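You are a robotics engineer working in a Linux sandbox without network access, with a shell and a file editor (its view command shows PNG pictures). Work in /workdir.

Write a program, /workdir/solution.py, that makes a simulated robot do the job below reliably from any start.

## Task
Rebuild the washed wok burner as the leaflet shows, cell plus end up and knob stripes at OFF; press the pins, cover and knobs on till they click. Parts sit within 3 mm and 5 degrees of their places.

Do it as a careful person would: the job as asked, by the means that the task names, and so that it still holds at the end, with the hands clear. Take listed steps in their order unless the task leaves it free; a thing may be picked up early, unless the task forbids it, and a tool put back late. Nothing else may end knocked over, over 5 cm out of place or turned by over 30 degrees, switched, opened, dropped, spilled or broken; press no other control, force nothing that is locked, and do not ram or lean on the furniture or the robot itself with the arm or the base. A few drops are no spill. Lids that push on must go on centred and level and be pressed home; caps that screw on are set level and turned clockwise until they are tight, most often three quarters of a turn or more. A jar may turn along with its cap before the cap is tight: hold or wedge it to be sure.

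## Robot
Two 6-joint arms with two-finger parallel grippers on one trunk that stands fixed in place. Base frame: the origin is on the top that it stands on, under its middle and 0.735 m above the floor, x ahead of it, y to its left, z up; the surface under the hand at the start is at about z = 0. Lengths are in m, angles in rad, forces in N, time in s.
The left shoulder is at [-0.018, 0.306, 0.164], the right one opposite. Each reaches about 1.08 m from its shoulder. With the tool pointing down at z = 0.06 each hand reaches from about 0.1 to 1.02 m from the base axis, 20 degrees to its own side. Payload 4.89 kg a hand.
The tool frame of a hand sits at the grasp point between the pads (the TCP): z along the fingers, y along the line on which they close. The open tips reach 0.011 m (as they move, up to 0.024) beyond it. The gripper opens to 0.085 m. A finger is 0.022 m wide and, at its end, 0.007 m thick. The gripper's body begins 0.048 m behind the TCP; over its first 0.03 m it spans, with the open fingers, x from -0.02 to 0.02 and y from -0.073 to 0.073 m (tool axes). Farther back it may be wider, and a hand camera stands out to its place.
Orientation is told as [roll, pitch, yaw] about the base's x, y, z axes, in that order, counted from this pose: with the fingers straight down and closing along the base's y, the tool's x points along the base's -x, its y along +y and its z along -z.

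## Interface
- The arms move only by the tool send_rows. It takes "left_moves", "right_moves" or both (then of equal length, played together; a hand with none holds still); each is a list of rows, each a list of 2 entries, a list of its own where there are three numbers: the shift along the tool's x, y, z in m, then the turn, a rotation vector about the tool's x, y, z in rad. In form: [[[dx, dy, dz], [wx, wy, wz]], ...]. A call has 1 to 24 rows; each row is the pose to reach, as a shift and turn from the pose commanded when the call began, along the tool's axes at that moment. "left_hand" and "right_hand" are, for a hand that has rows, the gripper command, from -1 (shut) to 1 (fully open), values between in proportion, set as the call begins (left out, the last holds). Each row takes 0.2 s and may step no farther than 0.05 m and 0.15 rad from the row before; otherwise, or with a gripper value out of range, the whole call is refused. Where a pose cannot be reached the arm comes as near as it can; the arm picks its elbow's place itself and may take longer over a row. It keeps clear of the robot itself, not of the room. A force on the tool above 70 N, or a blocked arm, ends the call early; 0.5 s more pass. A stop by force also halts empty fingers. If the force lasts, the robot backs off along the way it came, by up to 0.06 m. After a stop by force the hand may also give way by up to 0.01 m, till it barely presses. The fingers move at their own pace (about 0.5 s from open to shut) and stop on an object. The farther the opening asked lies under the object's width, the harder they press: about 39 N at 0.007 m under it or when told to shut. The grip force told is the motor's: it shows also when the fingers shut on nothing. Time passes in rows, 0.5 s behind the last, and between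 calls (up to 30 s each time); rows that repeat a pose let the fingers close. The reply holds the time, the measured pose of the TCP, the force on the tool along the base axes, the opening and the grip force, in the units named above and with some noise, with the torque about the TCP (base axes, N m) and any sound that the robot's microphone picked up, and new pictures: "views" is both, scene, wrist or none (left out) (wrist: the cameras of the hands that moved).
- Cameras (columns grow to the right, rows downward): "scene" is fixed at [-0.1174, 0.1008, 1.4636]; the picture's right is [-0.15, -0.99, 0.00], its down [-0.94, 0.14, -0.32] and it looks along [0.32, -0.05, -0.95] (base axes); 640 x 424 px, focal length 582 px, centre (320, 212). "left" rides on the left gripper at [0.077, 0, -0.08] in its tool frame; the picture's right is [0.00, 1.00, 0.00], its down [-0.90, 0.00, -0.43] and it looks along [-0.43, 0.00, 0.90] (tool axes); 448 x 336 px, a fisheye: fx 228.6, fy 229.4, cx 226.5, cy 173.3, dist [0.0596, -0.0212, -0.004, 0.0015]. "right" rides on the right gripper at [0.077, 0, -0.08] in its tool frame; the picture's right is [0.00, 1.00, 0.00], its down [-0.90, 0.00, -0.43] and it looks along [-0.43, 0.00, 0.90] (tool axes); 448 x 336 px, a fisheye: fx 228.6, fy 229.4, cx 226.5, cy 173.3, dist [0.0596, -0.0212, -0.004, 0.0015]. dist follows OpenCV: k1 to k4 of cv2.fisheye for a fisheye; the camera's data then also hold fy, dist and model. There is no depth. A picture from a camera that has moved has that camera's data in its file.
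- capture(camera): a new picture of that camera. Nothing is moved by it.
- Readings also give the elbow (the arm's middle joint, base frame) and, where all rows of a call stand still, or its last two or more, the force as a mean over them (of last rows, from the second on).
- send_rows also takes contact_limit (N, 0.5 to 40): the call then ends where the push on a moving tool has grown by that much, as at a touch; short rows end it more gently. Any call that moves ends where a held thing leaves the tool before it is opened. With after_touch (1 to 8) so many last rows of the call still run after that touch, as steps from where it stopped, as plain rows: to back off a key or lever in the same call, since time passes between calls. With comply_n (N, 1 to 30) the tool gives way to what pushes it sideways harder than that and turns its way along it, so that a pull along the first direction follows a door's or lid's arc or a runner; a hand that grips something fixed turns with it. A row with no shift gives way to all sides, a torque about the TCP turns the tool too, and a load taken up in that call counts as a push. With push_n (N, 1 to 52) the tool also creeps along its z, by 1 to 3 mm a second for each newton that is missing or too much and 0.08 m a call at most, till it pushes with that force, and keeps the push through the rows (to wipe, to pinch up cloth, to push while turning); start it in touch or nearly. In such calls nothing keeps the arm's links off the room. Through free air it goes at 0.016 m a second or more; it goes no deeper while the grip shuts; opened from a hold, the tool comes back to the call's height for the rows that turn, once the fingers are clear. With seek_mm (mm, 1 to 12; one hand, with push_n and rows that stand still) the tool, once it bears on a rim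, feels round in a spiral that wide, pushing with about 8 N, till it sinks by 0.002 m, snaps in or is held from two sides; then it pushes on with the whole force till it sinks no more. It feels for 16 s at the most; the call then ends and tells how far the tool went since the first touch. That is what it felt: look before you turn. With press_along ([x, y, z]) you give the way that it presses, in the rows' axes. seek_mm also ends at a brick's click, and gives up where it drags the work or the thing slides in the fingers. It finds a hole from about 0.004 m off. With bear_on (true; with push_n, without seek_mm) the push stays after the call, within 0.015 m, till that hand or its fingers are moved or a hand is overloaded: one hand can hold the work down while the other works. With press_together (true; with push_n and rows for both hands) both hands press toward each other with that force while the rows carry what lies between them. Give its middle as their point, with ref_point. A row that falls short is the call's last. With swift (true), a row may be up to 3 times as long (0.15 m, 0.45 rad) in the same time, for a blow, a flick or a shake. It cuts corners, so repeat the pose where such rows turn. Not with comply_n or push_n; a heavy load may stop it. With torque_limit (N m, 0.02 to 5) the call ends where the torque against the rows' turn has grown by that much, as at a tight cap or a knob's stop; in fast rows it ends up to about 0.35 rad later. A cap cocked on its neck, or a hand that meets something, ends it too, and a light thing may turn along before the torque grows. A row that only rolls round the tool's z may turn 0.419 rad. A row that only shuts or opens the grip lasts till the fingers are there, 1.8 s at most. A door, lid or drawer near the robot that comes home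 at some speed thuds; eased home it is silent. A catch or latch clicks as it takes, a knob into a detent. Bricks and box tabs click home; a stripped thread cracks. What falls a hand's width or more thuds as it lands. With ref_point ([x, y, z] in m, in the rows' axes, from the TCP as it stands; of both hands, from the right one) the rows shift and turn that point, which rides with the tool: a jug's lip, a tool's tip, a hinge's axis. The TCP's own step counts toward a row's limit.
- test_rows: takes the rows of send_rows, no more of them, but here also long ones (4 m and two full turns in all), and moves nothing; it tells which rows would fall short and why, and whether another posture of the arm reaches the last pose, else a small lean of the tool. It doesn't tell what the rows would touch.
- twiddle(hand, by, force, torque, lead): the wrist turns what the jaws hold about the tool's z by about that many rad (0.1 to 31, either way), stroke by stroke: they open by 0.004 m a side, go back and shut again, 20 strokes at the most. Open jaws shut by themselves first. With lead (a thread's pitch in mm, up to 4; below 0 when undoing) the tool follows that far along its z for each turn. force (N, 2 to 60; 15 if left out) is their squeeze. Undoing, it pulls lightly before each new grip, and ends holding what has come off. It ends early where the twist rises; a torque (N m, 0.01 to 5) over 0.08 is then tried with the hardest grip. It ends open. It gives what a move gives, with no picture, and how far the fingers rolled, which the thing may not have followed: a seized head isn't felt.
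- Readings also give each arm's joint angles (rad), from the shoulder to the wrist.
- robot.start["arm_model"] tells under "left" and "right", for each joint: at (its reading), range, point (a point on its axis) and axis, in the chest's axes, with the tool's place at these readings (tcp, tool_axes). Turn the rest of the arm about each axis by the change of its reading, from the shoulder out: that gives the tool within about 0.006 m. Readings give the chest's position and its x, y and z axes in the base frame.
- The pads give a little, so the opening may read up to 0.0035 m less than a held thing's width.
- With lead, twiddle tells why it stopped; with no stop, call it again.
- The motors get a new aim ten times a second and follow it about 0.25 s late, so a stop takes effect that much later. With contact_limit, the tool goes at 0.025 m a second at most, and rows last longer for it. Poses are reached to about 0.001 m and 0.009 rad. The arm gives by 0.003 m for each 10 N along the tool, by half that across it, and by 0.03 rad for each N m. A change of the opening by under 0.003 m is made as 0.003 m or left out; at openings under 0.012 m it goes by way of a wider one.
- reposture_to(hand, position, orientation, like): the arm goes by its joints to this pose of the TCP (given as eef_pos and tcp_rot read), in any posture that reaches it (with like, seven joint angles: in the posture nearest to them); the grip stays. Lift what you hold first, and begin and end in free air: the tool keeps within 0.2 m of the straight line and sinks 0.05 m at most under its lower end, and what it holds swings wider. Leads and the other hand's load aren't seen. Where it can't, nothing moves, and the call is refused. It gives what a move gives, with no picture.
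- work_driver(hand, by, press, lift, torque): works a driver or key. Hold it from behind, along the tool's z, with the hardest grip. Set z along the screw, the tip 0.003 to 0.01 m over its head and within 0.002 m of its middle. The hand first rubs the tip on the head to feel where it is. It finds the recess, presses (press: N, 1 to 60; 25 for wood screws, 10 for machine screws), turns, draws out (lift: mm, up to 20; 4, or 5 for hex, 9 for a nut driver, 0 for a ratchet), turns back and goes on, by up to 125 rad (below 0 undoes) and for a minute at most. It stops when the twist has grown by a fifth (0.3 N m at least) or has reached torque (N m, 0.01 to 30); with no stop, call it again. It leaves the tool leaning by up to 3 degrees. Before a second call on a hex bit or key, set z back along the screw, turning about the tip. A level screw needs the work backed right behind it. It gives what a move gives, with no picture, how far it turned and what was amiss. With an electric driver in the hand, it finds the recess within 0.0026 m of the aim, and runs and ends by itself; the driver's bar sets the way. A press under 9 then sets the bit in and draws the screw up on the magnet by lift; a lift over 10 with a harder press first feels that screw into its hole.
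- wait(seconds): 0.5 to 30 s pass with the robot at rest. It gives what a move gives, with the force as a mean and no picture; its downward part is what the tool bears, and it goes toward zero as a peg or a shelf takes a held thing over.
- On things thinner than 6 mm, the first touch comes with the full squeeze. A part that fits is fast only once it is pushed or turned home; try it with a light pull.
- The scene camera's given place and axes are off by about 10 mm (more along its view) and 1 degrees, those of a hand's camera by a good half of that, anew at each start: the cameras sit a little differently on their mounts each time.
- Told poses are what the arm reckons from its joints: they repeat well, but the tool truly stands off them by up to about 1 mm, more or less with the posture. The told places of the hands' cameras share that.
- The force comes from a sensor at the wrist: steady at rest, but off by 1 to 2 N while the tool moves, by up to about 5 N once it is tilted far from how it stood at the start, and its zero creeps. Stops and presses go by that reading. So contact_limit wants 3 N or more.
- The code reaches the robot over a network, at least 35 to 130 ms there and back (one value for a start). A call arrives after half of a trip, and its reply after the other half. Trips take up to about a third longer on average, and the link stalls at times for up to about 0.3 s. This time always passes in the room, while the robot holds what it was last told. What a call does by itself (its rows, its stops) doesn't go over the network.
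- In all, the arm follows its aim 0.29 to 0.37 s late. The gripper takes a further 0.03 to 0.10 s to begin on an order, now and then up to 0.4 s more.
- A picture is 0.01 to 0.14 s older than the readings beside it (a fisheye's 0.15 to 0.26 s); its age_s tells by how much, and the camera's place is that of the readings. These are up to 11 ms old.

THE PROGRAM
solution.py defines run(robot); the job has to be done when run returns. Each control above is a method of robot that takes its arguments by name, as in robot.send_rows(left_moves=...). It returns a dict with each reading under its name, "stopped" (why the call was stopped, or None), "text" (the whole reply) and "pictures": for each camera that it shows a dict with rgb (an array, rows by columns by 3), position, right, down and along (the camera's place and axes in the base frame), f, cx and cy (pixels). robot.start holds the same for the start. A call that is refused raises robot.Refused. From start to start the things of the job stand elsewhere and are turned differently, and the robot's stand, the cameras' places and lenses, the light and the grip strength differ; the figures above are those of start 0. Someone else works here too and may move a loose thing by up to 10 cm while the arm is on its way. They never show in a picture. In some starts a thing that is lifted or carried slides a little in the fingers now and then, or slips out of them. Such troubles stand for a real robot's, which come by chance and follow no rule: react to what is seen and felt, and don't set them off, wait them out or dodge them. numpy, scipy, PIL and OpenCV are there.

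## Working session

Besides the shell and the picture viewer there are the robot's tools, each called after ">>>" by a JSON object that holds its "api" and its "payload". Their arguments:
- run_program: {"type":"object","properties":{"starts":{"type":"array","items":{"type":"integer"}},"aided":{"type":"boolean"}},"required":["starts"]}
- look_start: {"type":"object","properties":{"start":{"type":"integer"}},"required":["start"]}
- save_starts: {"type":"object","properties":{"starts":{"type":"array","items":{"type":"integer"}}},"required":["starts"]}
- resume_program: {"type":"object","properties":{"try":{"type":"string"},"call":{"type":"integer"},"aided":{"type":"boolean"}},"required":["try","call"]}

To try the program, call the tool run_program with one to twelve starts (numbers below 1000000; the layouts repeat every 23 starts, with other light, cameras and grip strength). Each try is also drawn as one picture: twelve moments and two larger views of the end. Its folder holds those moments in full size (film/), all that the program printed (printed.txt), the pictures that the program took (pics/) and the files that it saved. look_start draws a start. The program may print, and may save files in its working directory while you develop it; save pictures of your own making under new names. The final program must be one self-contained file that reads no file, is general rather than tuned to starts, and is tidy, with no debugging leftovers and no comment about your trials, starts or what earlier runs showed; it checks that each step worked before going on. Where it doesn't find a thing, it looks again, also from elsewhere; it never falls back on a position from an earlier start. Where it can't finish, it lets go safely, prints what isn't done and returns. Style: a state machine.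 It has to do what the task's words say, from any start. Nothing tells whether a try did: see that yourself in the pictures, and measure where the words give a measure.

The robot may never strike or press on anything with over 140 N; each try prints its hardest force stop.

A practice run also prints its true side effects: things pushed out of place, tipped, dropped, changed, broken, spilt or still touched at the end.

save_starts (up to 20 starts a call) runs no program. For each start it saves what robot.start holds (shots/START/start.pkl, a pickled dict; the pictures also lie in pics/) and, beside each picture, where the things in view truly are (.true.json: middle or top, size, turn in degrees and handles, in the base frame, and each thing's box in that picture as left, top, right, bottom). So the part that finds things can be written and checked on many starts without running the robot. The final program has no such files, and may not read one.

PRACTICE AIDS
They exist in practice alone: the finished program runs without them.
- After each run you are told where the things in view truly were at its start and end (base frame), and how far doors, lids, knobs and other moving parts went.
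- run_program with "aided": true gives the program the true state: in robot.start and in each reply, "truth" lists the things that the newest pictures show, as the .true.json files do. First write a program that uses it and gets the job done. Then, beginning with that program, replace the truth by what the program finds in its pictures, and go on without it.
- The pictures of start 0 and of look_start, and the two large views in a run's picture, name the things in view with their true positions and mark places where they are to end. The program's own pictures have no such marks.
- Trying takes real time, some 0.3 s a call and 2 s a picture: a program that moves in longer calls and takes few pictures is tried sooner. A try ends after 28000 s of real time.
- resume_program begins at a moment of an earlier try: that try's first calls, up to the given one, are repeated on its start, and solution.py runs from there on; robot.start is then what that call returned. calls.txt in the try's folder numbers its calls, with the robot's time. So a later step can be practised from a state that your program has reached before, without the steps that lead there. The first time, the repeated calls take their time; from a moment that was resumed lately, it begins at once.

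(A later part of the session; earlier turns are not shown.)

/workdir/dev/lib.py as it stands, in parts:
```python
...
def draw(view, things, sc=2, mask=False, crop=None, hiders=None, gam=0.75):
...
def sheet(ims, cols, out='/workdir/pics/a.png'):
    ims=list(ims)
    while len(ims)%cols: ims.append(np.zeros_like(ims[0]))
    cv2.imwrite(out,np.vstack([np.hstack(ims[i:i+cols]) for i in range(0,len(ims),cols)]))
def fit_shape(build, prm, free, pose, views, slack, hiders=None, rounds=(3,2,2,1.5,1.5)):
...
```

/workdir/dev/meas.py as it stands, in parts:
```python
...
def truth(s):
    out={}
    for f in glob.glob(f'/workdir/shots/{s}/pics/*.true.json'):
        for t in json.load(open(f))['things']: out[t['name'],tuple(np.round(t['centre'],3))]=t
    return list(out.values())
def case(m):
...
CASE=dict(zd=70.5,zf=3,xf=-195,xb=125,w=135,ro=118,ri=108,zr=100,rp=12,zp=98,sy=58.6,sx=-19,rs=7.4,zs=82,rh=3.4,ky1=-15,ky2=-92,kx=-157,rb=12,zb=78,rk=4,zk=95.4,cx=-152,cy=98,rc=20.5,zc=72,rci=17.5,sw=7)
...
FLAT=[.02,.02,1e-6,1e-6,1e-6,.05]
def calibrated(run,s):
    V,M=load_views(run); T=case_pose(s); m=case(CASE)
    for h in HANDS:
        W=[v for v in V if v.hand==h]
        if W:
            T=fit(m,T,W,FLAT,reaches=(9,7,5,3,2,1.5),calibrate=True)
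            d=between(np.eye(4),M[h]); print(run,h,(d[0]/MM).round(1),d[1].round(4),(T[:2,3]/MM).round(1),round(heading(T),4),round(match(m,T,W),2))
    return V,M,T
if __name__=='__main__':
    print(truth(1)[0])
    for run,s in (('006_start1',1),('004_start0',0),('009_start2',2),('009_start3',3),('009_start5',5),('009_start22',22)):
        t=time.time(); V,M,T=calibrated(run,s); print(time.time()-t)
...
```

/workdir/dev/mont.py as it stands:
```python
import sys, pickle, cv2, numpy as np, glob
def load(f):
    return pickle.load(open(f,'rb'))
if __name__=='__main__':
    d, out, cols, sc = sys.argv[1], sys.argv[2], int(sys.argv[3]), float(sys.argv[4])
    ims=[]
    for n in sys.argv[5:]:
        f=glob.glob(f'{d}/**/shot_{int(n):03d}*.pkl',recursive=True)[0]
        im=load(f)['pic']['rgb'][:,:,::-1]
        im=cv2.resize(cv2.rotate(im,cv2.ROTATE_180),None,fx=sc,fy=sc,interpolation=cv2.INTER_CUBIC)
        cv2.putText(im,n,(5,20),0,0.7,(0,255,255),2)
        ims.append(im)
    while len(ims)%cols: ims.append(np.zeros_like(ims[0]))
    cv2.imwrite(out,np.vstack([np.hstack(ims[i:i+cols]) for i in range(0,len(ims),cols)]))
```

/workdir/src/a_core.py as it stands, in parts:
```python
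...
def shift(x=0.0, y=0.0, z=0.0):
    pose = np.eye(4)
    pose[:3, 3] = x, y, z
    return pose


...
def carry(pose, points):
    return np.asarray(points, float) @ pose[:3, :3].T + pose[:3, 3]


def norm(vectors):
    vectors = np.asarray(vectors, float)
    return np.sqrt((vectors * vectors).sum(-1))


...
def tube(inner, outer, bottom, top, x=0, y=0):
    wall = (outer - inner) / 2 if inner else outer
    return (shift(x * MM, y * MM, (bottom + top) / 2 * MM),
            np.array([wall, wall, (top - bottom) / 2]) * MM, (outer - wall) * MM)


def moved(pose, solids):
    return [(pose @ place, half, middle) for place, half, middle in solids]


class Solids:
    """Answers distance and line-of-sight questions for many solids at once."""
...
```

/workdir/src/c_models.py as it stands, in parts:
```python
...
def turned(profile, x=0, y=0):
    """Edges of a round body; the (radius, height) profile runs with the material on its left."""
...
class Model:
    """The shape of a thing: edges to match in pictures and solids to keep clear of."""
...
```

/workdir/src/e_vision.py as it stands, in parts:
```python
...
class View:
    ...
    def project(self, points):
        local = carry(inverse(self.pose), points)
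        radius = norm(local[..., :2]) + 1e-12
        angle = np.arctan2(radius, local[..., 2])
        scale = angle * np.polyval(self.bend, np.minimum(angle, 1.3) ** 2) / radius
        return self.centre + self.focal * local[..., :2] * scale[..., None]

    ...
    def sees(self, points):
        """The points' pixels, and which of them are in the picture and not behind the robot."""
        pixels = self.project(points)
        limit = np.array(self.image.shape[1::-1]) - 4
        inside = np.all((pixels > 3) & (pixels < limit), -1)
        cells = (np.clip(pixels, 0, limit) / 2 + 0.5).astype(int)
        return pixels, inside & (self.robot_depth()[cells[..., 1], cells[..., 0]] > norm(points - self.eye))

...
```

View /workdir/pics/a.png

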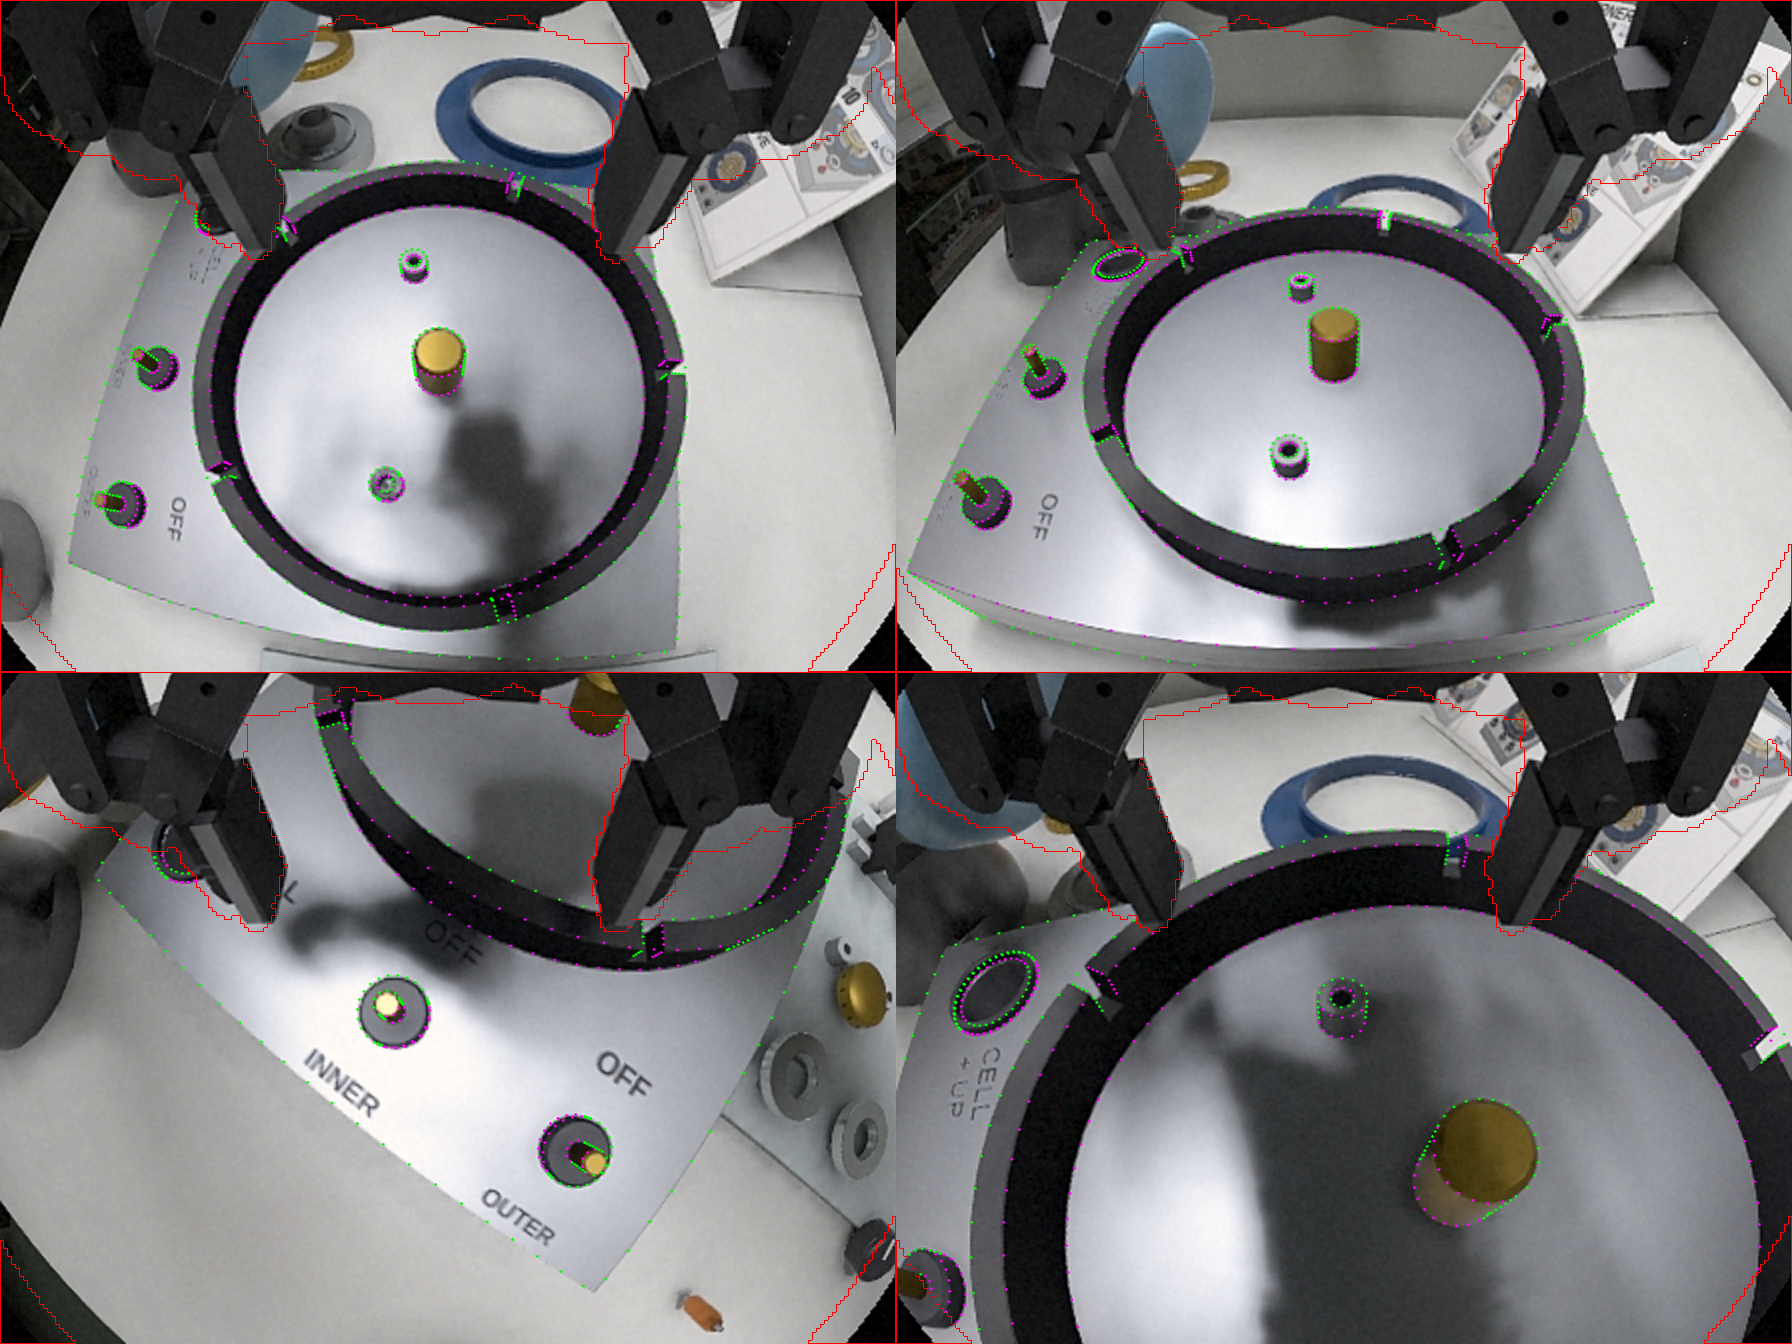

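```bash
cd /workdir && cat > dev/meas2.py <<'E'
exec(open('/workdir/dev/meas.py').read().split("if __name__")[0])
D={}
for run,s in (('006_start1',1),('004_start0',0),('009_start2',2),('009_start3',3),('009_start5',5),('009_start22',22)): D[s]=calibrated(run,s)
def near(V,p,n=6,dmax=.4):
    W=[v for v in V if v.sees(np.array([p]))[1][0] and norm(v.eye-p)<dmax]; W.sort(key=lambda v:norm(v.eye-p)); return W[:n]
B={
'drip pan':(lambda m:Model([turned([(m['ri'],0),(m['ro'],0),(m['ro'],m['t']),(m['rc'],m['t2']),(m['rc'],m['h']),(m['ri'],m['h']),(m['ri'],0),(m['ri']+1,0)])],[tube(m['ri'],m['ro'],0,m['t']),tube(m['ri'],m['rc'],0,m['h'])]),dict(ri=72,ro=106,t=3,t2=3,rc=76,h=20)),
'head':(lambda m:Model([turned([(0,0),(m['ro'],0),(m['ro'],m['t']),(m['r2'],m['t']),(m['r2'],m['h2']),(m['r1'],m['h2']),(m['r1'],m['t1']),(m['rt'],m['t1']),(m['rt'],m['h']),(m['ri'],m['h']),(m['ri'],m['zi']),(0,m['zi'])])],[tube(m['ri'],m['ro'],0,min(m['t'],m['t1'])),tube(m['r1'],m['r2'],0,m['h2']),tube(m['ri'],m['rt'],0,m['h'])]),dict(ro=50,t=18,r2=33,h2=23,r1=29,t1=18,rt=17,h=44,ri=13,zi=1)),
'flame ring':(lambda m:Model([turned([(m['ri'],0),(m['ro'],0),(m['ro'],m['h1']),(m['r1'],m['h']),(m['ri'],m['h']),(m['ri'],0),(m['ri']+1,0)])],[tube(m['ri'],m['ro'],0,m['h1'])]),dict(ri=34,ro=52,h1=14.5,r1=51,h=16)),
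'centre burner':(lambda m:Model([turned([(0,m['z0']),(m['r'],m['z0']),(m['r'],m['h1']),(m['r2'],m['h1']+3),(m['r3'],m['h1']+5.5),(6,m['h']-.5),(0,m['h'])])],[tube(0,m['r']-.5,m['z0'],m['h1'])]),dict(z0=2,r=20,h1=15,r2=18,r3=13,h=22)),
'red cell':(lambda m:Model([turned([(0,0),(m['r'],0),(m['r'],m['h']),(m['rn'],m['h']),(m['rn'],m['hn']),(0,m['hn'])]),turned([(m['r'],m['b']-.1),(m['r'],m['b']),(m['r']-.1,m['b'])])],[tube(0,m['r'],0,m['h'])]),dict(r=16.5,h=59.5,rn=5,hn=61,b=42)),
'bezel':(lambda m:Model([turned([(m['ri'],m['z0']),(m['ro'],m['z0']),(m['ro'],m['h']),(m['ri'],m['h']),(m['ri'],m['z0']),(m['ri']+1,m['z0'])])],[tube(m['ri'],m['ro'],m['z0'],m['h'])]),dict(ri=12.5,ro=24,z0=0,h=9)),
'cover':(lambda m:Model([turned([(0,0),(m['r'],0),(m['r'],m['h1']),(m['r2'],m['h1']+2),(12,m['h']-1),(0,m['h'])])],[tube(0,m['r']-.3,0,m['h1'])]),dict(r=21.5,h1=17,r2=19,h=21)),
'knob':(lambda m:Model([turned([(0,0),(m['r0'],0),(m['r'],m['h1']),(m['r2'],m['h']),(0,m['h'])])],[tube(0,m['r']-.3,0,m['h1'])]),dict(r0=19,r=19,h1=23,r2=18,h=24)),
'pin':(lambda m:Model([turned([(0,0),(m['rl'],0),(m['rl'],m['z0']),(m['r'],m['z0']),(m['r'],m['z1']),(m['r2'],m['z2']),(m['rt'],m['z2']),(m['rt'],m['h']),(0,m['h'])])],[tube(0,m['rl'],0,m['z0']),tube(0,m['r'],m['z0'],m['z1'])]),dict(rl=2.5,z0=10,r=6,z1=34,r2=3,z2=38,rt=1.5,h=43)),
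}
if __name__=='__main__':
  for name in sys.argv[1:]:
    build,prm=B[name]; ims=[]
    for s in (1,22,5,0):
        V,M,T=D[s]; hid=Solids(moved(T,case(CASE).solids))
        for t in [t for t in truth(s) if name in t['name'] and t['tilt']<3][:1]:
            P=shift(*t['centre'][:2],t['foot_top_z'][0]); W=near(V,np.array(t['centre']),8)
            if len(W)<2: continue
            P=fit(build(prm),P,W,FLAT,hid,(4,3,2)); print(name,s,len(W),t['centre'],t['foot_top_z'])
            p2,P=fit_shape(build,prm,list(prm),P,W,FLAT,hid)
            m=build(p2)
            if s in (1,0,22):
              for v in W[:2]:
                sc=int(np.clip(200/(229*m.size/norm(v.eye-P[:3,3])),2,9)); c=(carry(P,m.middle),440)
                ims+=[draw(v,[],sc,crop=c),draw(v,[(m,P)],sc,crop=c,hiders=hid)]
    sheet(ims,4,f"/workdir/pics/{name.replace(' ','_')}.png")
E
python3 dev/meas2.py 'drip pan' head 'flame ring' 'centre burner' 'red cell' bezel cover knob pin | tail -n +12
```

```text
drip pan 1 5 [0.428, 0.45, 0.01] [0.0, 0.02]
{'ri': '72.39±0.04', 'ro': '106.53±0.05', 't': '2.23±0.09', 't2': '4.13±0.12', 'rc': '76.73±0.05', 'h': '19.78±0.07'} [429.1 450.6   0. ] tilt 0.0 match 0.87
drip pan 22 7 [0.419, 0.142, 0.01] [0.0, 0.02]
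{'ri': '72.16±0.03', 'ro': '105.96±0.03', 't': '3.36±0.09', 't2': '2.31±0.73', 'rc': '76.20±0.04', 'h': '20.03±0.07'} [418.4 142.3   0. ] tilt 0.0 match 0.83
drip pan 5 6 [0.395, 0.222, 0.01] [0.0, 0.02]
{'ri': '72.51±0.04', 'ro': '105.85±0.03', 't': '2.89±0.10', 't2': '1.29±0.11', 'rc': '71.98±0.04', 'h': '18.84±0.11'} [395.1 222.2   0. ] tilt 0.0 match 0.93
drip pan 0 4 [0.42, 0.346, 0.01] [0.0, 0.02]
{'ri': '72.54±0.05', 'ro': '106.15±0.05', 't': '2.28±0.09', 't2': '0.29±0.08', 'rc': '72.49±0.04', 'h': '19.77±0.08'} [419.2 341.7   0. ] tilt 0.0 match 0.86
head 1 8 [0.221, 0.39, 0.022] [0.0, 0.044]
{'ro': '49.73±0.03', 't': '22.15±0.06', 'r2': '33.56±0.04', 'h2': '24.72±0.06', 'r1': '29.88±0.05', 't1': '23.35±0.10', 'rt': '17.47±0.05', 'h': '43.93±0.06', 'ri': '12.73±0.06', 'zi': '1.00±0.73'} [221.6 390.    0. ] tilt 0.0 match 0.76
head 22 5 [0.215, 0.086, 0.022] [0.0, 0.044]
{'ro': '49.54±0.03', 't': '23.09±0.10', 'r2': '33.19±0.03', 'h2': '23.55±0.11', 'r1': '30.33±0.04', 't1': '22.89±0.15', 'rt': '17.13±0.04', 'h': '44.22±0.12', 'ri': '13.36±0.05', 'zi': '0.78±0.41'} [214.4  86.6   0. ] tilt 0.0 match 0.81
head 0 5 [0.196, 0.298, 0.022] [0.0, 0.044]
{'ro': '49.36±0.03', 't': '23.28±0.08', 'r2': '33.20±0.03', 'h2': '22.95±0.09', 'r1': '31.50±0.03', 't1': '21.55±0.13', 'rt': '16.98±0.03', 'h': '43.59±0.11', 'ri': '13.06±0.05', 'zi': '2.94±0.44'} [194.9 295.    0. ] tilt 0.0 match 0.77
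flame ring 5 2 [0.172, 0.315, 0.008] [0.0, 0.016]
{'ri': '36.21±0.06', 'ro': '51.67±0.11', 'h1': '14.93±0.71', 'r1': '51.58±0.08', 'h': '16.42±0.34'} [172.7 315.1   0. ] tilt 0.0 match 0.82
flame ring 0 3 [0.227, 0.469, 0.008] [0.0, 0.016]
{'ri': '36.46±0.04', 'ro': '51.71±0.06', 'h1': '14.55±0.73', 'r1': '51.76±0.05', 'h': '15.86±0.09'} [225.9 465.5   0. ] tilt 0.0 match 0.9
centre burner 1 8 [0.349, -0.062, 0.019] [0.008, 0.03]
{'z0': '0.45±0.11', 'r': '19.95±0.03', 'h1': '19.25±0.06', 'r2': '16.37±0.20', 'r3': '13.92±0.09', 'h': '22.00±0.73'} [350.2 -62.3   8. ] tilt 0.0 match 0.69
centre burner 22 5 [0.328, -0.445, 0.019] [0.008, 0.03]
{'z0': '8.17±0.35', 'r': '19.84±0.06', 'h1': '18.72±0.21', 'r2': '17.67±0.73', 'r3': '13.02±0.16', 'h': '22.00±0.73'} [ 327.3 -444.3    8. ] tilt 0.0 match 0.78
centre burner 5 5 [0.328, -0.345, 0.019] [0.008, 0.03]
{'z0': '1.32±0.46', 'r': '19.75±0.07', 'h1': '13.72±0.22', 'r2': '20.31±0.06', 'r3': '13.00±0.73', 'h': '22.00±0.73'} [ 327.9 -344.5    8. ] tilt 0.0 match 0.79
centre burner 0 5 [0.238, -0.278, 0.019] [0.008, 0.03]
{'z0': '7.74±0.19', 'r': '19.90±0.04', 'h1': '18.46±0.12', 'r2': '16.26±0.30', 'r3': '12.78±0.17', 'h': '22.00±0.73'} [ 232.6 -278.1    8. ] tilt 0.0 match 0.78
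red cell 1 8 [0.364, -0.193, 0.039] [0.008, 0.069]
{'r': '16.46±0.01', 'h': '58.49±0.04', 'rn': '4.50±0.03', 'hn': '59.36±0.07', 'b': '42.63±0.05'} [ 364.8 -192.8    8. ] tilt 0.0 match 0.72
red cell 22 5 [0.328, -0.495, 0.039] [0.008, 0.069]
{'r': '15.91±0.04', 'h': '58.51±0.15', 'rn': '4.87±0.13', 'hn': '58.37±0.42', 'b': '40.89±0.24'} [ 327.5 -494.3    8. ] tilt 0.0 match 0.8
red cell 5 5 [0.328, -0.395, 0.039] [0.008, 0.069]
{'r': '15.78±0.04', 'h': '59.75±0.16', 'rn': '5.55±0.09', 'hn': '59.75±0.35', 'b': '40.58±0.30'} [ 328.4 -394.5    8. ] tilt 0.0 match 0.71
red cell 0 5 [0.328, -0.295, 0.039] [0.008, 0.069]
{'r': '16.34±0.03', 'h': '57.43±0.11', 'rn': '4.39±0.08', 'hn': '57.79±0.30', 'b': '41.41±0.16'} [ 323.1 -295.3    8. ] tilt 0.0 match 0.75
bezel 1 8 [0.277, -0.036, 0.02] [0.015, 0.024]
{'ri': '12.65±0.03', 'ro': '23.81±0.02', 'z0': '0.45±0.06', 'h': '8.85±0.04'} [277.4 -35.9  15. ] tilt 0.0 match 0.87
bezel 22 3 [0.238, -0.34, 0.02] [0.015, 0.024]
{'ri': '12.85±0.07', 'ro': '23.66±0.05', 'z0': '1.21±0.33', 'h': '9.33±0.19'} [ 237.2 -339.3   15. ] tilt 0.0 match 0.79
bezel 5 4 [0.238, -0.24, 0.02] [0.015, 0.024]
{'ri': '13.08±0.08', 'ro': '23.18±0.05', 'z0': '1.57±0.29', 'h': '9.09±0.13'} [ 238.1 -240.2   15. ] tilt 0.0 match 0.71
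bezel 0 7 [0.238, -0.14, 0.02] [0.015, 0.024]
{'ri': '12.87±0.04', 'ro': '23.57±0.03', 'z0': '-0.42±0.10', 'h': '8.73±0.07'} [ 232.5 -139.9   15. ] tilt 0.0 match 0.72
cover 1 6 [0.401, -0.346, 0.011] [0.0, 0.021]
{'r': '21.30±0.03', 'h1': '18.76±0.09', 'r2': '20.33±0.05', 'h': '21.00±0.73'} [ 402.3 -345.7    0. ] tilt 0.0 match 0.87
cover 22 2 [0.379, -0.644, 0.011] [0.0, 0.021]
{'r': '21.09±0.10', 'h1': '16.57±0.35', 'r2': '21.19±0.09', 'h': '21.00±0.73'} [ 378.5 -643.5    0. ] tilt 0.0 match 0.9
cover 5 6 [0.305, -0.219, 0.019] [0.008, 0.029]
{'r': '20.71±0.06', 'h1': '17.28±0.16', 'r2': '20.74±0.07', 'h': '21.00±0.73'} [ 305.  -218.8    8. ] tilt 0.0 match 0.87
knob 22 3 [0.254, -0.479, 0.02] [0.008, 0.032]
{'r0': '18.40±0.09', 'r': '18.97±0.10', 'h1': '21.65±0.48', 'r2': '17.60±0.08', 'h': '25.70±0.26'} [ 253.4 -478.1    8. ] tilt 0.0 match 0.92
knob 5 3 [0.238, -0.38, 0.02] [0.008, 0.032]
{'r0': '17.57±0.67', 'r': '19.12±0.07', 'h1': '21.33±0.58', 'r2': '19.06±0.07', 'h': '21.86±0.30'} [ 238.3 -379.4    8. ] tilt 0.0 match 0.9
knob 0 3 [0.104, -0.144, 0.012] [0.0, 0.024]
{'r0': '18.33±0.09', 'r': '18.76±0.08', 'h1': '23.08±0.34', 'r2': '17.34±0.06', 'h': '26.22±0.19'} [  98.6 -144.5    0. ] tilt 0.0 match 0.65
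pin 1 8 [0.53, -0.054, 0.022] [0.0, 0.043]
{'rl': '2.80±0.12', 'z0': '11.46±0.30', 'r': '5.70±0.05', 'z1': '33.39±0.27', 'r2': '1.74±0.08', 'z2': '39.90±0.12', 'rt': '1.51±0.05', 'h': '42.60±0.13'} [531.1 -53.7   0. ] tilt 0.0 match 0.54
pin 5 4 [0.477, -0.379, 0.03] [0.008, 0.051]
{'rl': '2.55±0.27', 'z0': '5.90±0.55', 'r': '5.15±0.10', 'z1': '36.20±0.63', 'r2': '2.28±0.13', 'z2': '41.08±0.23', 'rt': '2.24±0.09', 'h': '41.26±0.30'} [ 477.4 -378.6    8. ] tilt 0.0 match 0.62
pin 0 2 [0.186, -0.42, 0.022] [0.0, 0.043]
{'rl': '0.05±0.19', 'z0': '10.31±0.46', 'r': '5.59±0.19', 'z1': '33.48±0.38', 'r2': '3.68±0.27', 'z2': '35.57±0.31', 'rt': '1.74±0.25', 'h': '40.80±0.61'} [ 182.1 -417.3   -0. ] tilt 0.0 match 0.39
```

View /workdir/pics/head.png

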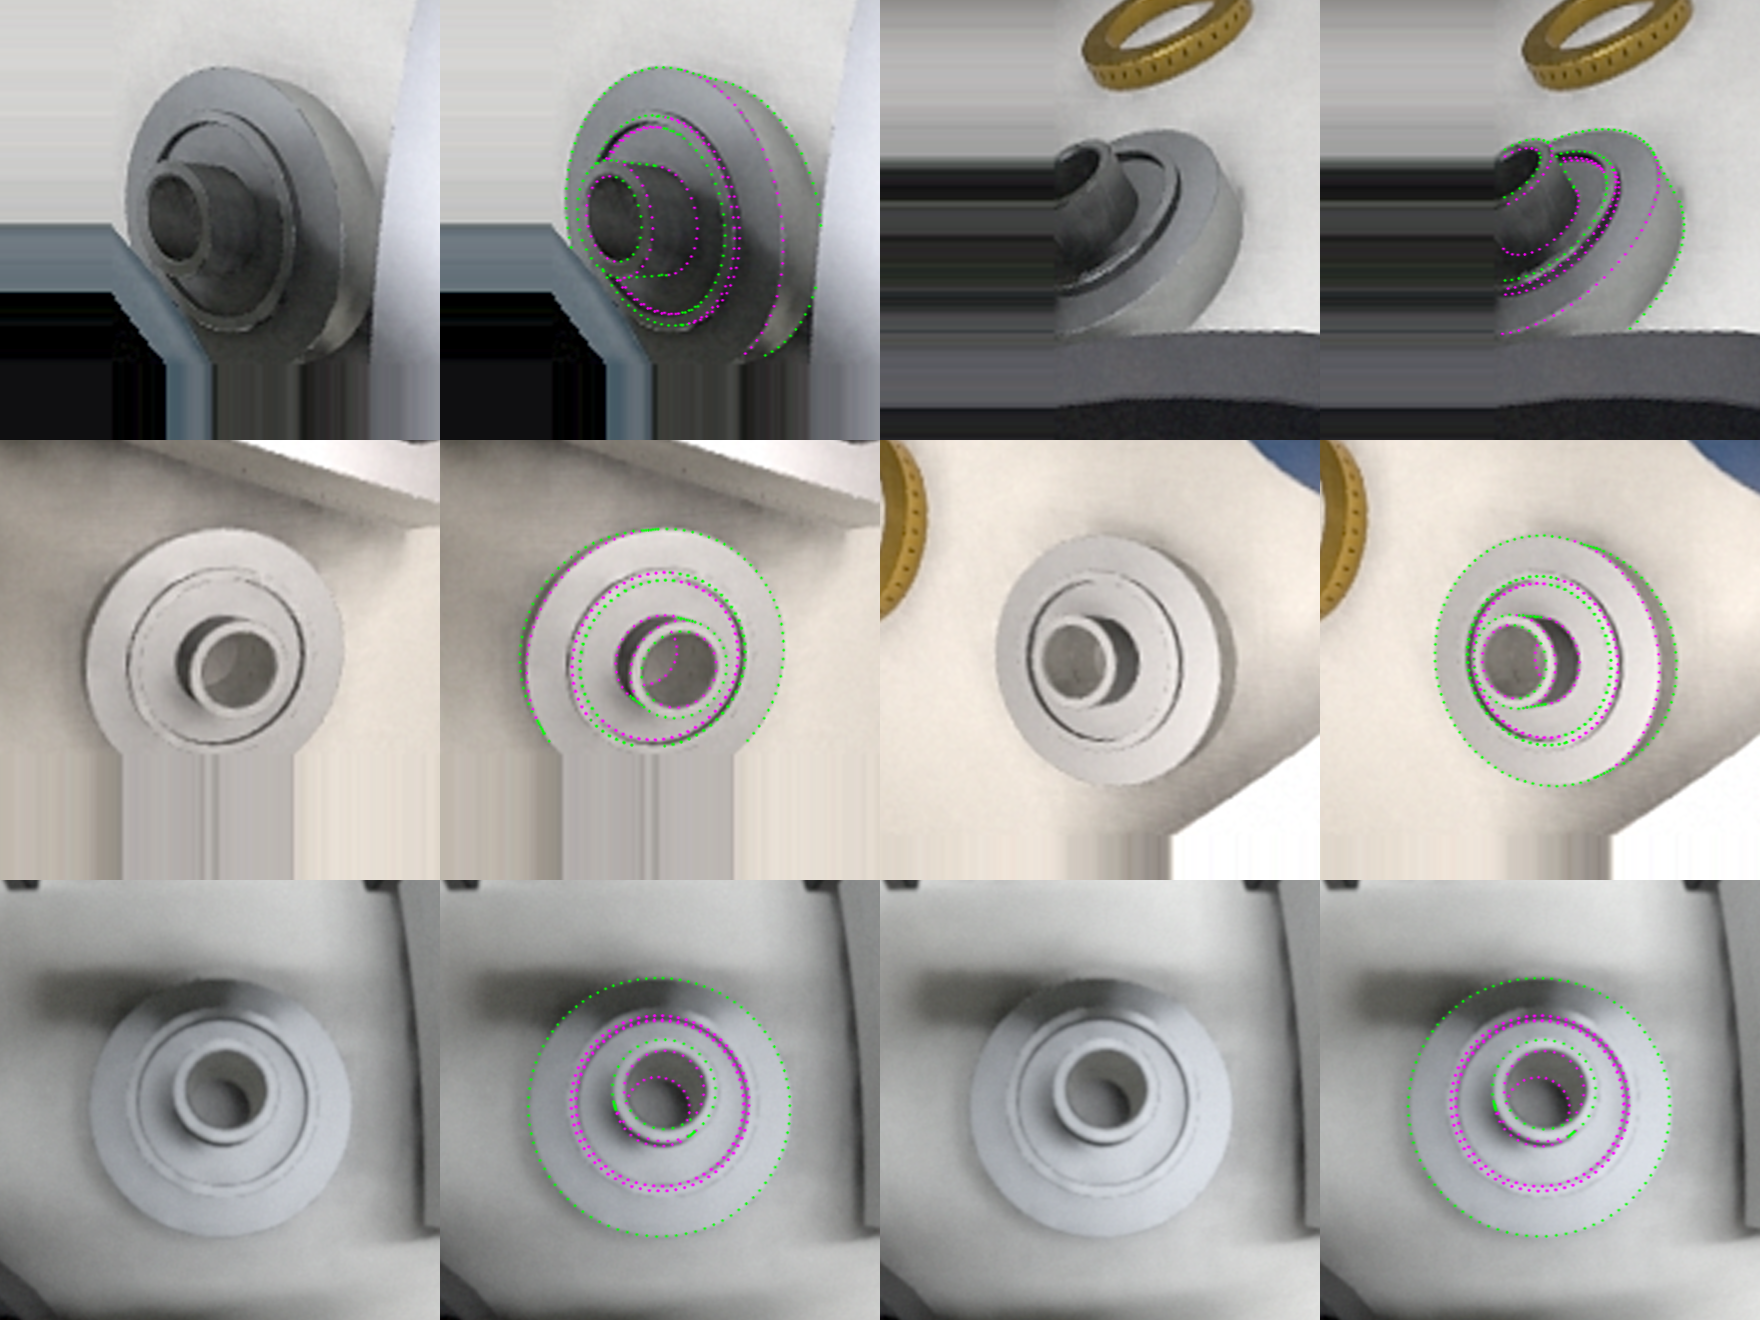

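View /workdir/pics/centre_burner.png

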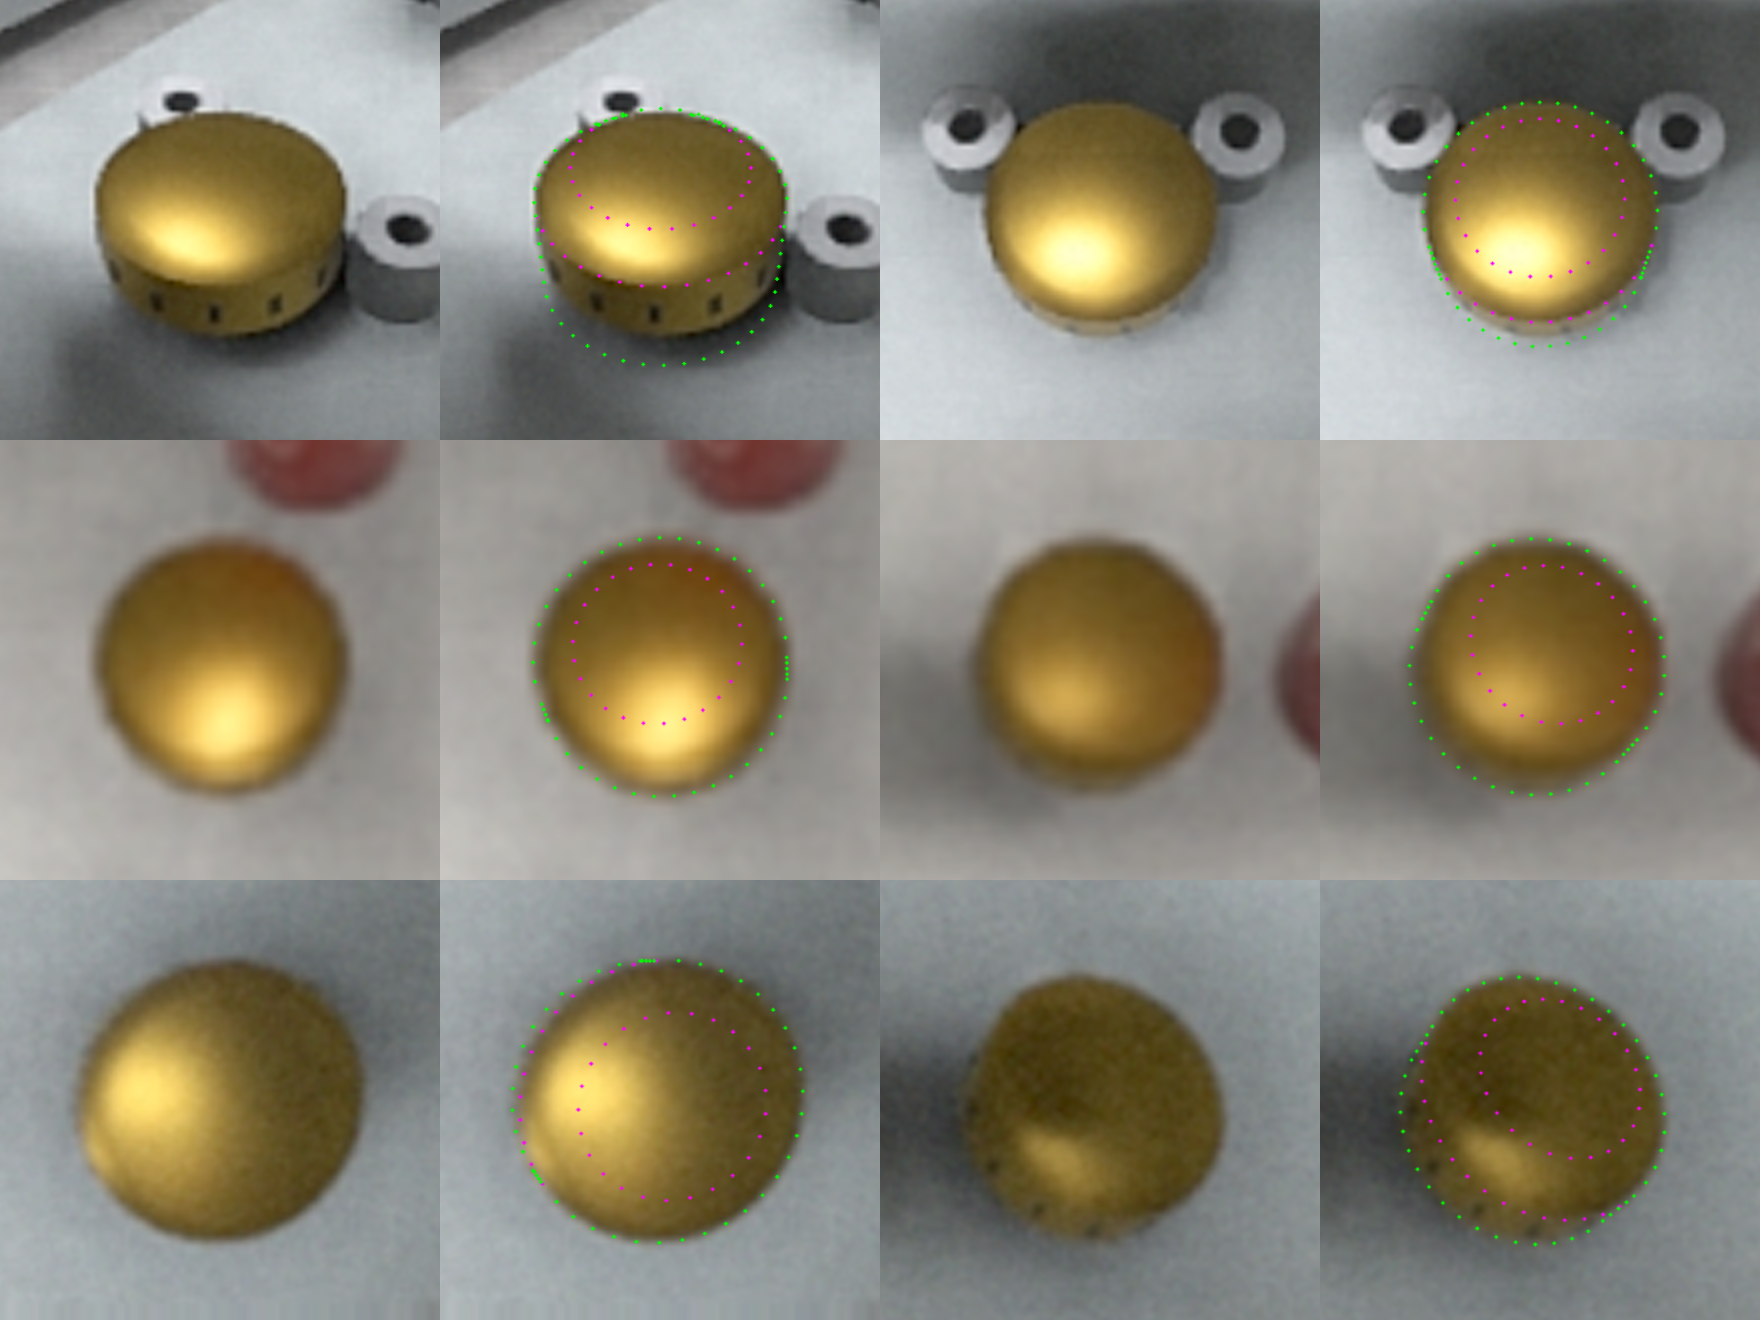

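```bash
cd /workdir && python3 - <<'E'
import cv2,numpy as np
rows=[cv2.imread(f'pics/{n}.png')[:440] for n in ('drip_pan','cover','pin','red_cell')]
cv2.imwrite('pics/a.png',np.vstack(rows))
E
```

```text
(no output)
```

View /workdir/pics/a.png

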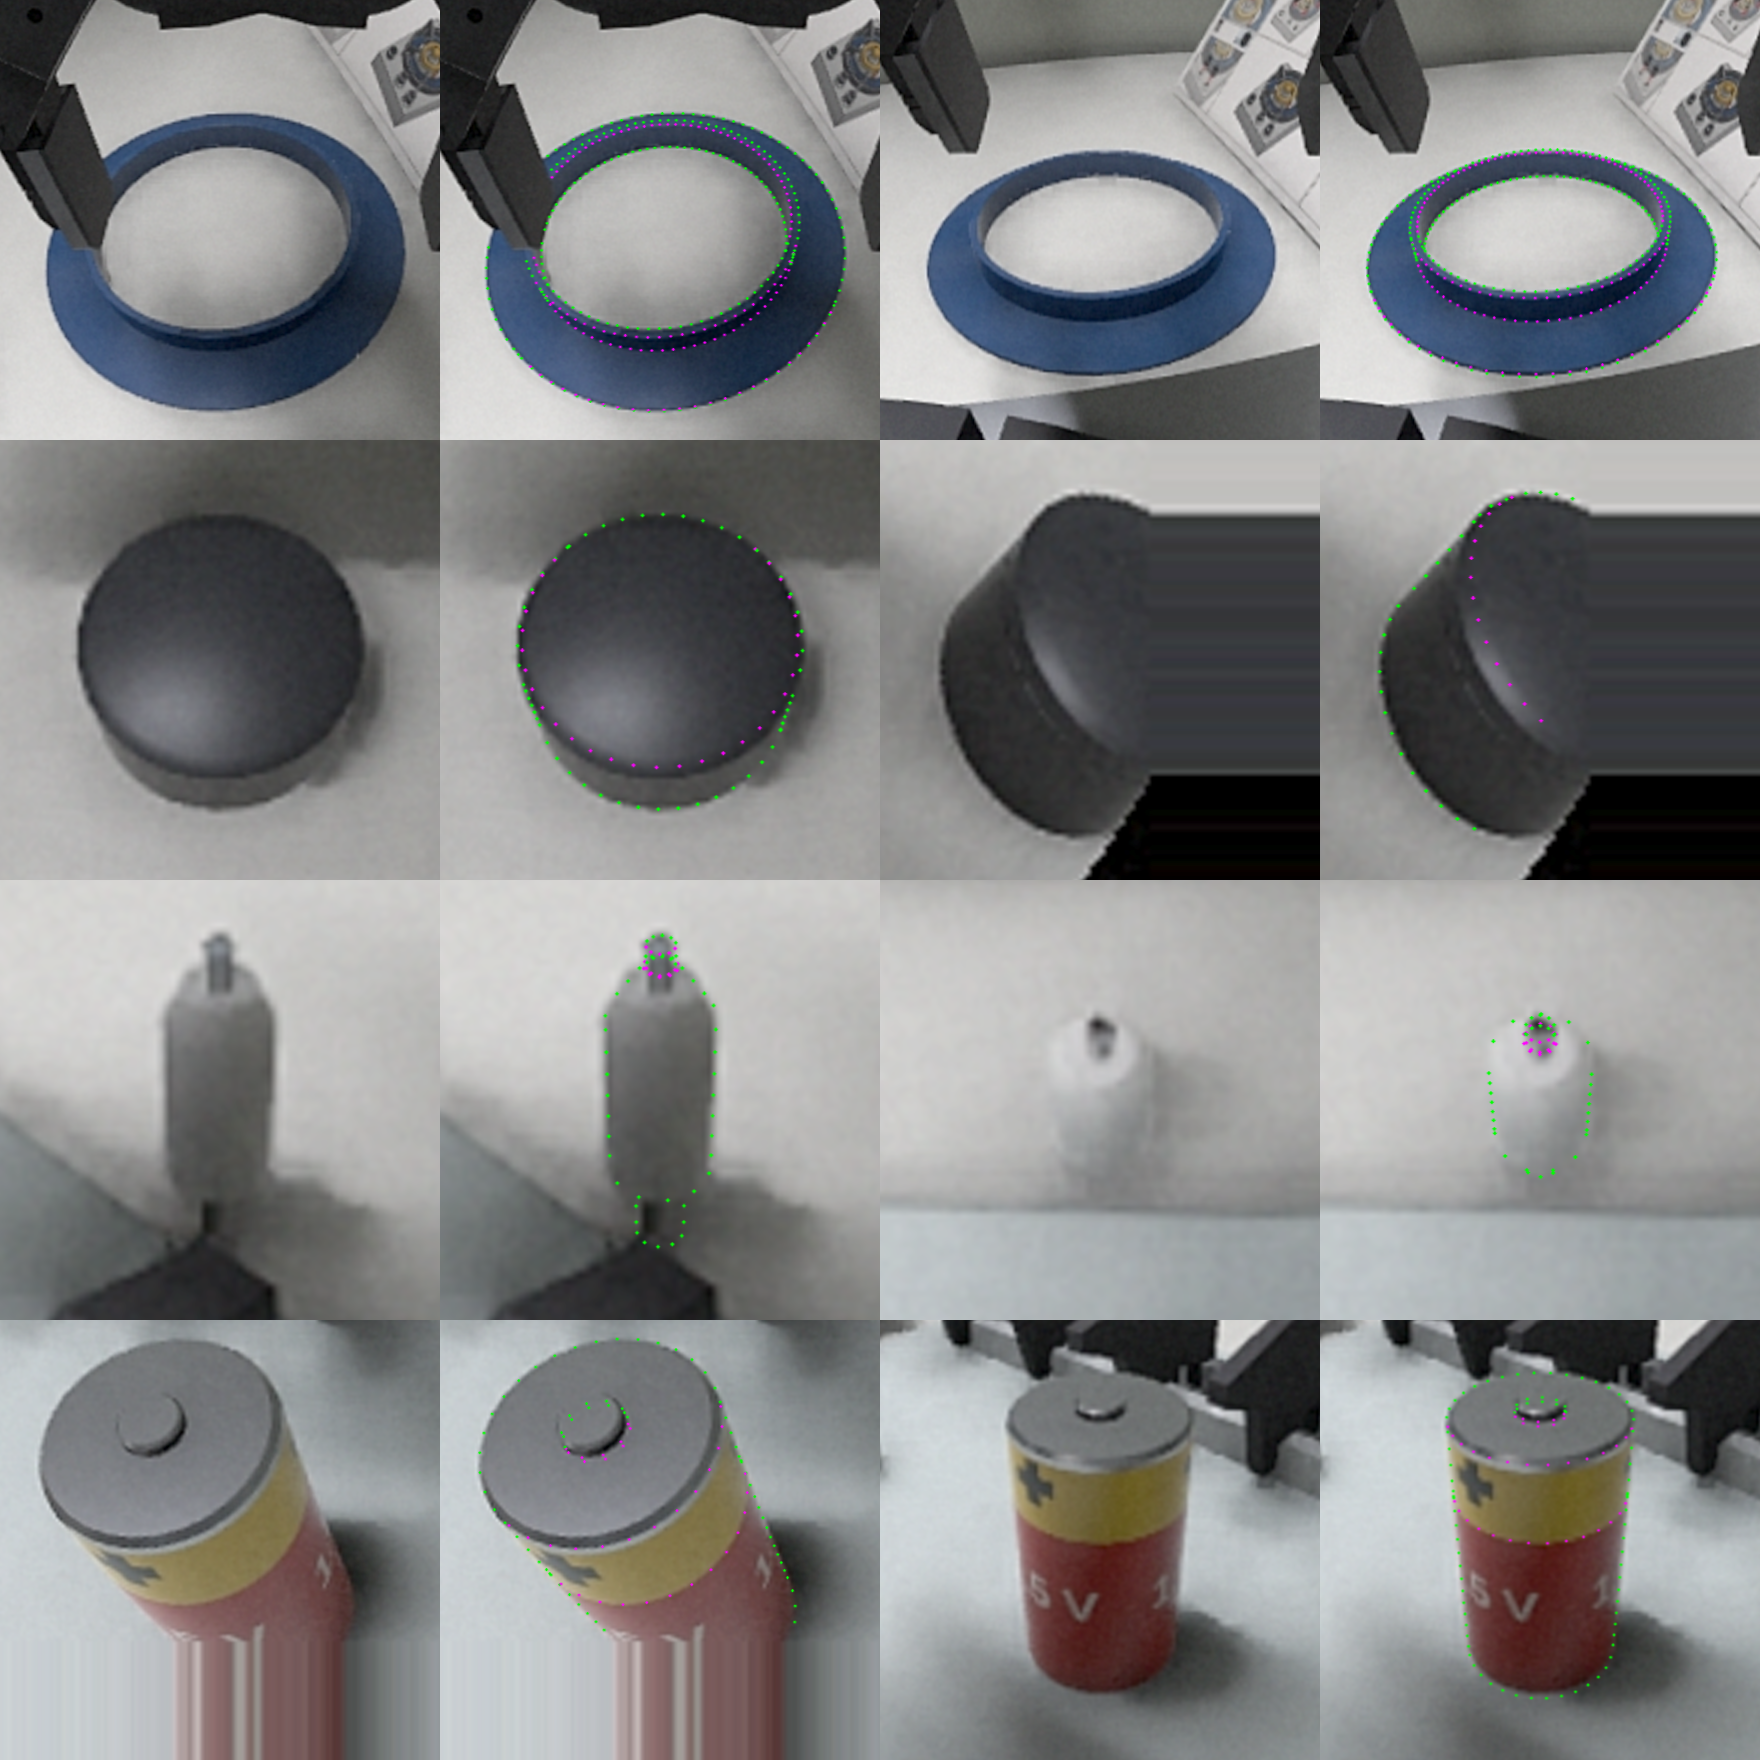

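```bash
cd /workdir && cat > dev/meas3.py <<'E'
exec(open('/workdir/dev/meas2.py').read().split("if __name__")[0])
def ortho(v, T, x0,x1,y0,y1,z,res=0.0005):
    X,Y=np.meshgrid(np.arange(x1,x0,-res),np.arange(y1,y0,-res),indexing='ij')
    uv=v.project(carry(T,np.dstack([X,Y,np.full_like(X,z)]))).astype(np.float32)
    im=cv2.remap(np.ascontiguousarray(v.raw[:,:,::-1]),uv,None,cv2.INTER_CUBIC); im=(255*(im/255.)**.7).astype(np.uint8)
    st=0.02 if res<.001 else .05
    for x in np.arange(np.ceil(x0/st)*st,x1,st):
        r=int(round((x1-x)/res)); im[min(r,len(im)-1),::3]=(0,255,255); cv2.putText(im,f'{x*1000:.0f}',(0,r-1),0,.35,(0,0,255))
    for y in np.arange(np.ceil(y0/st)*st,y1,st):
        c=int(round((y1-y)/res)); im[::3,min(c,im.shape[1]-1)]=(0,255,255); cv2.putText(im,f'{y*1000:.0f}',(c+1,10),0,.35,(0,0,255))
    return im
if __name__=='__main__':
    V,M,T=D[22]; F=shift(.414-.0006,-.44+.0006)
    sheet([ortho(V[14],F,-.23,.07,-.16,.16,.008),ortho(V[13],F,-.23,.07,-.16,.16,.02),ortho(V[15],F,-.23,.07,-.16,.16,.02),ortho(V[17],F,-.23,.07,-.16,.16,.02),ortho(V[13],F,-.23,.07,-.16,.16,.026),ortho(V[15],F,-.23,.07,-.16,.16,.026)],3)
    V,M,T=D[1]; arms=sorted([t['centre'] for t in truth(1) if 'arm' in t['name']]); print(arms,[t['yaw'] for t in truth(1) if 'arm' in t['name']])
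E
python3 dev/meas3.py | tail -1; python3 dev/mont.py runs/006_start1 pics/b.png 3 1.4 26 27 28 29 30 31
```

```text
Traceback (most recent call last):
  File "/workdir/dev/meas3.py", line 1, in <module>
    exec(open('/workdir/dev/meas2.py').read().split("if __name__")[0])
    ~~~~^^^^^^^^^^^^^^^^^^^^^^^^^^^^^^^^^^^^^^^^^^^^^^^^^^^^^^^^^^^^^^
  File "<string>", line 1
    exec(open('/workdir/dev/meas.py').read().split("
                                                   ^
SyntaxError: unterminated string literal (detected at line 1)
```

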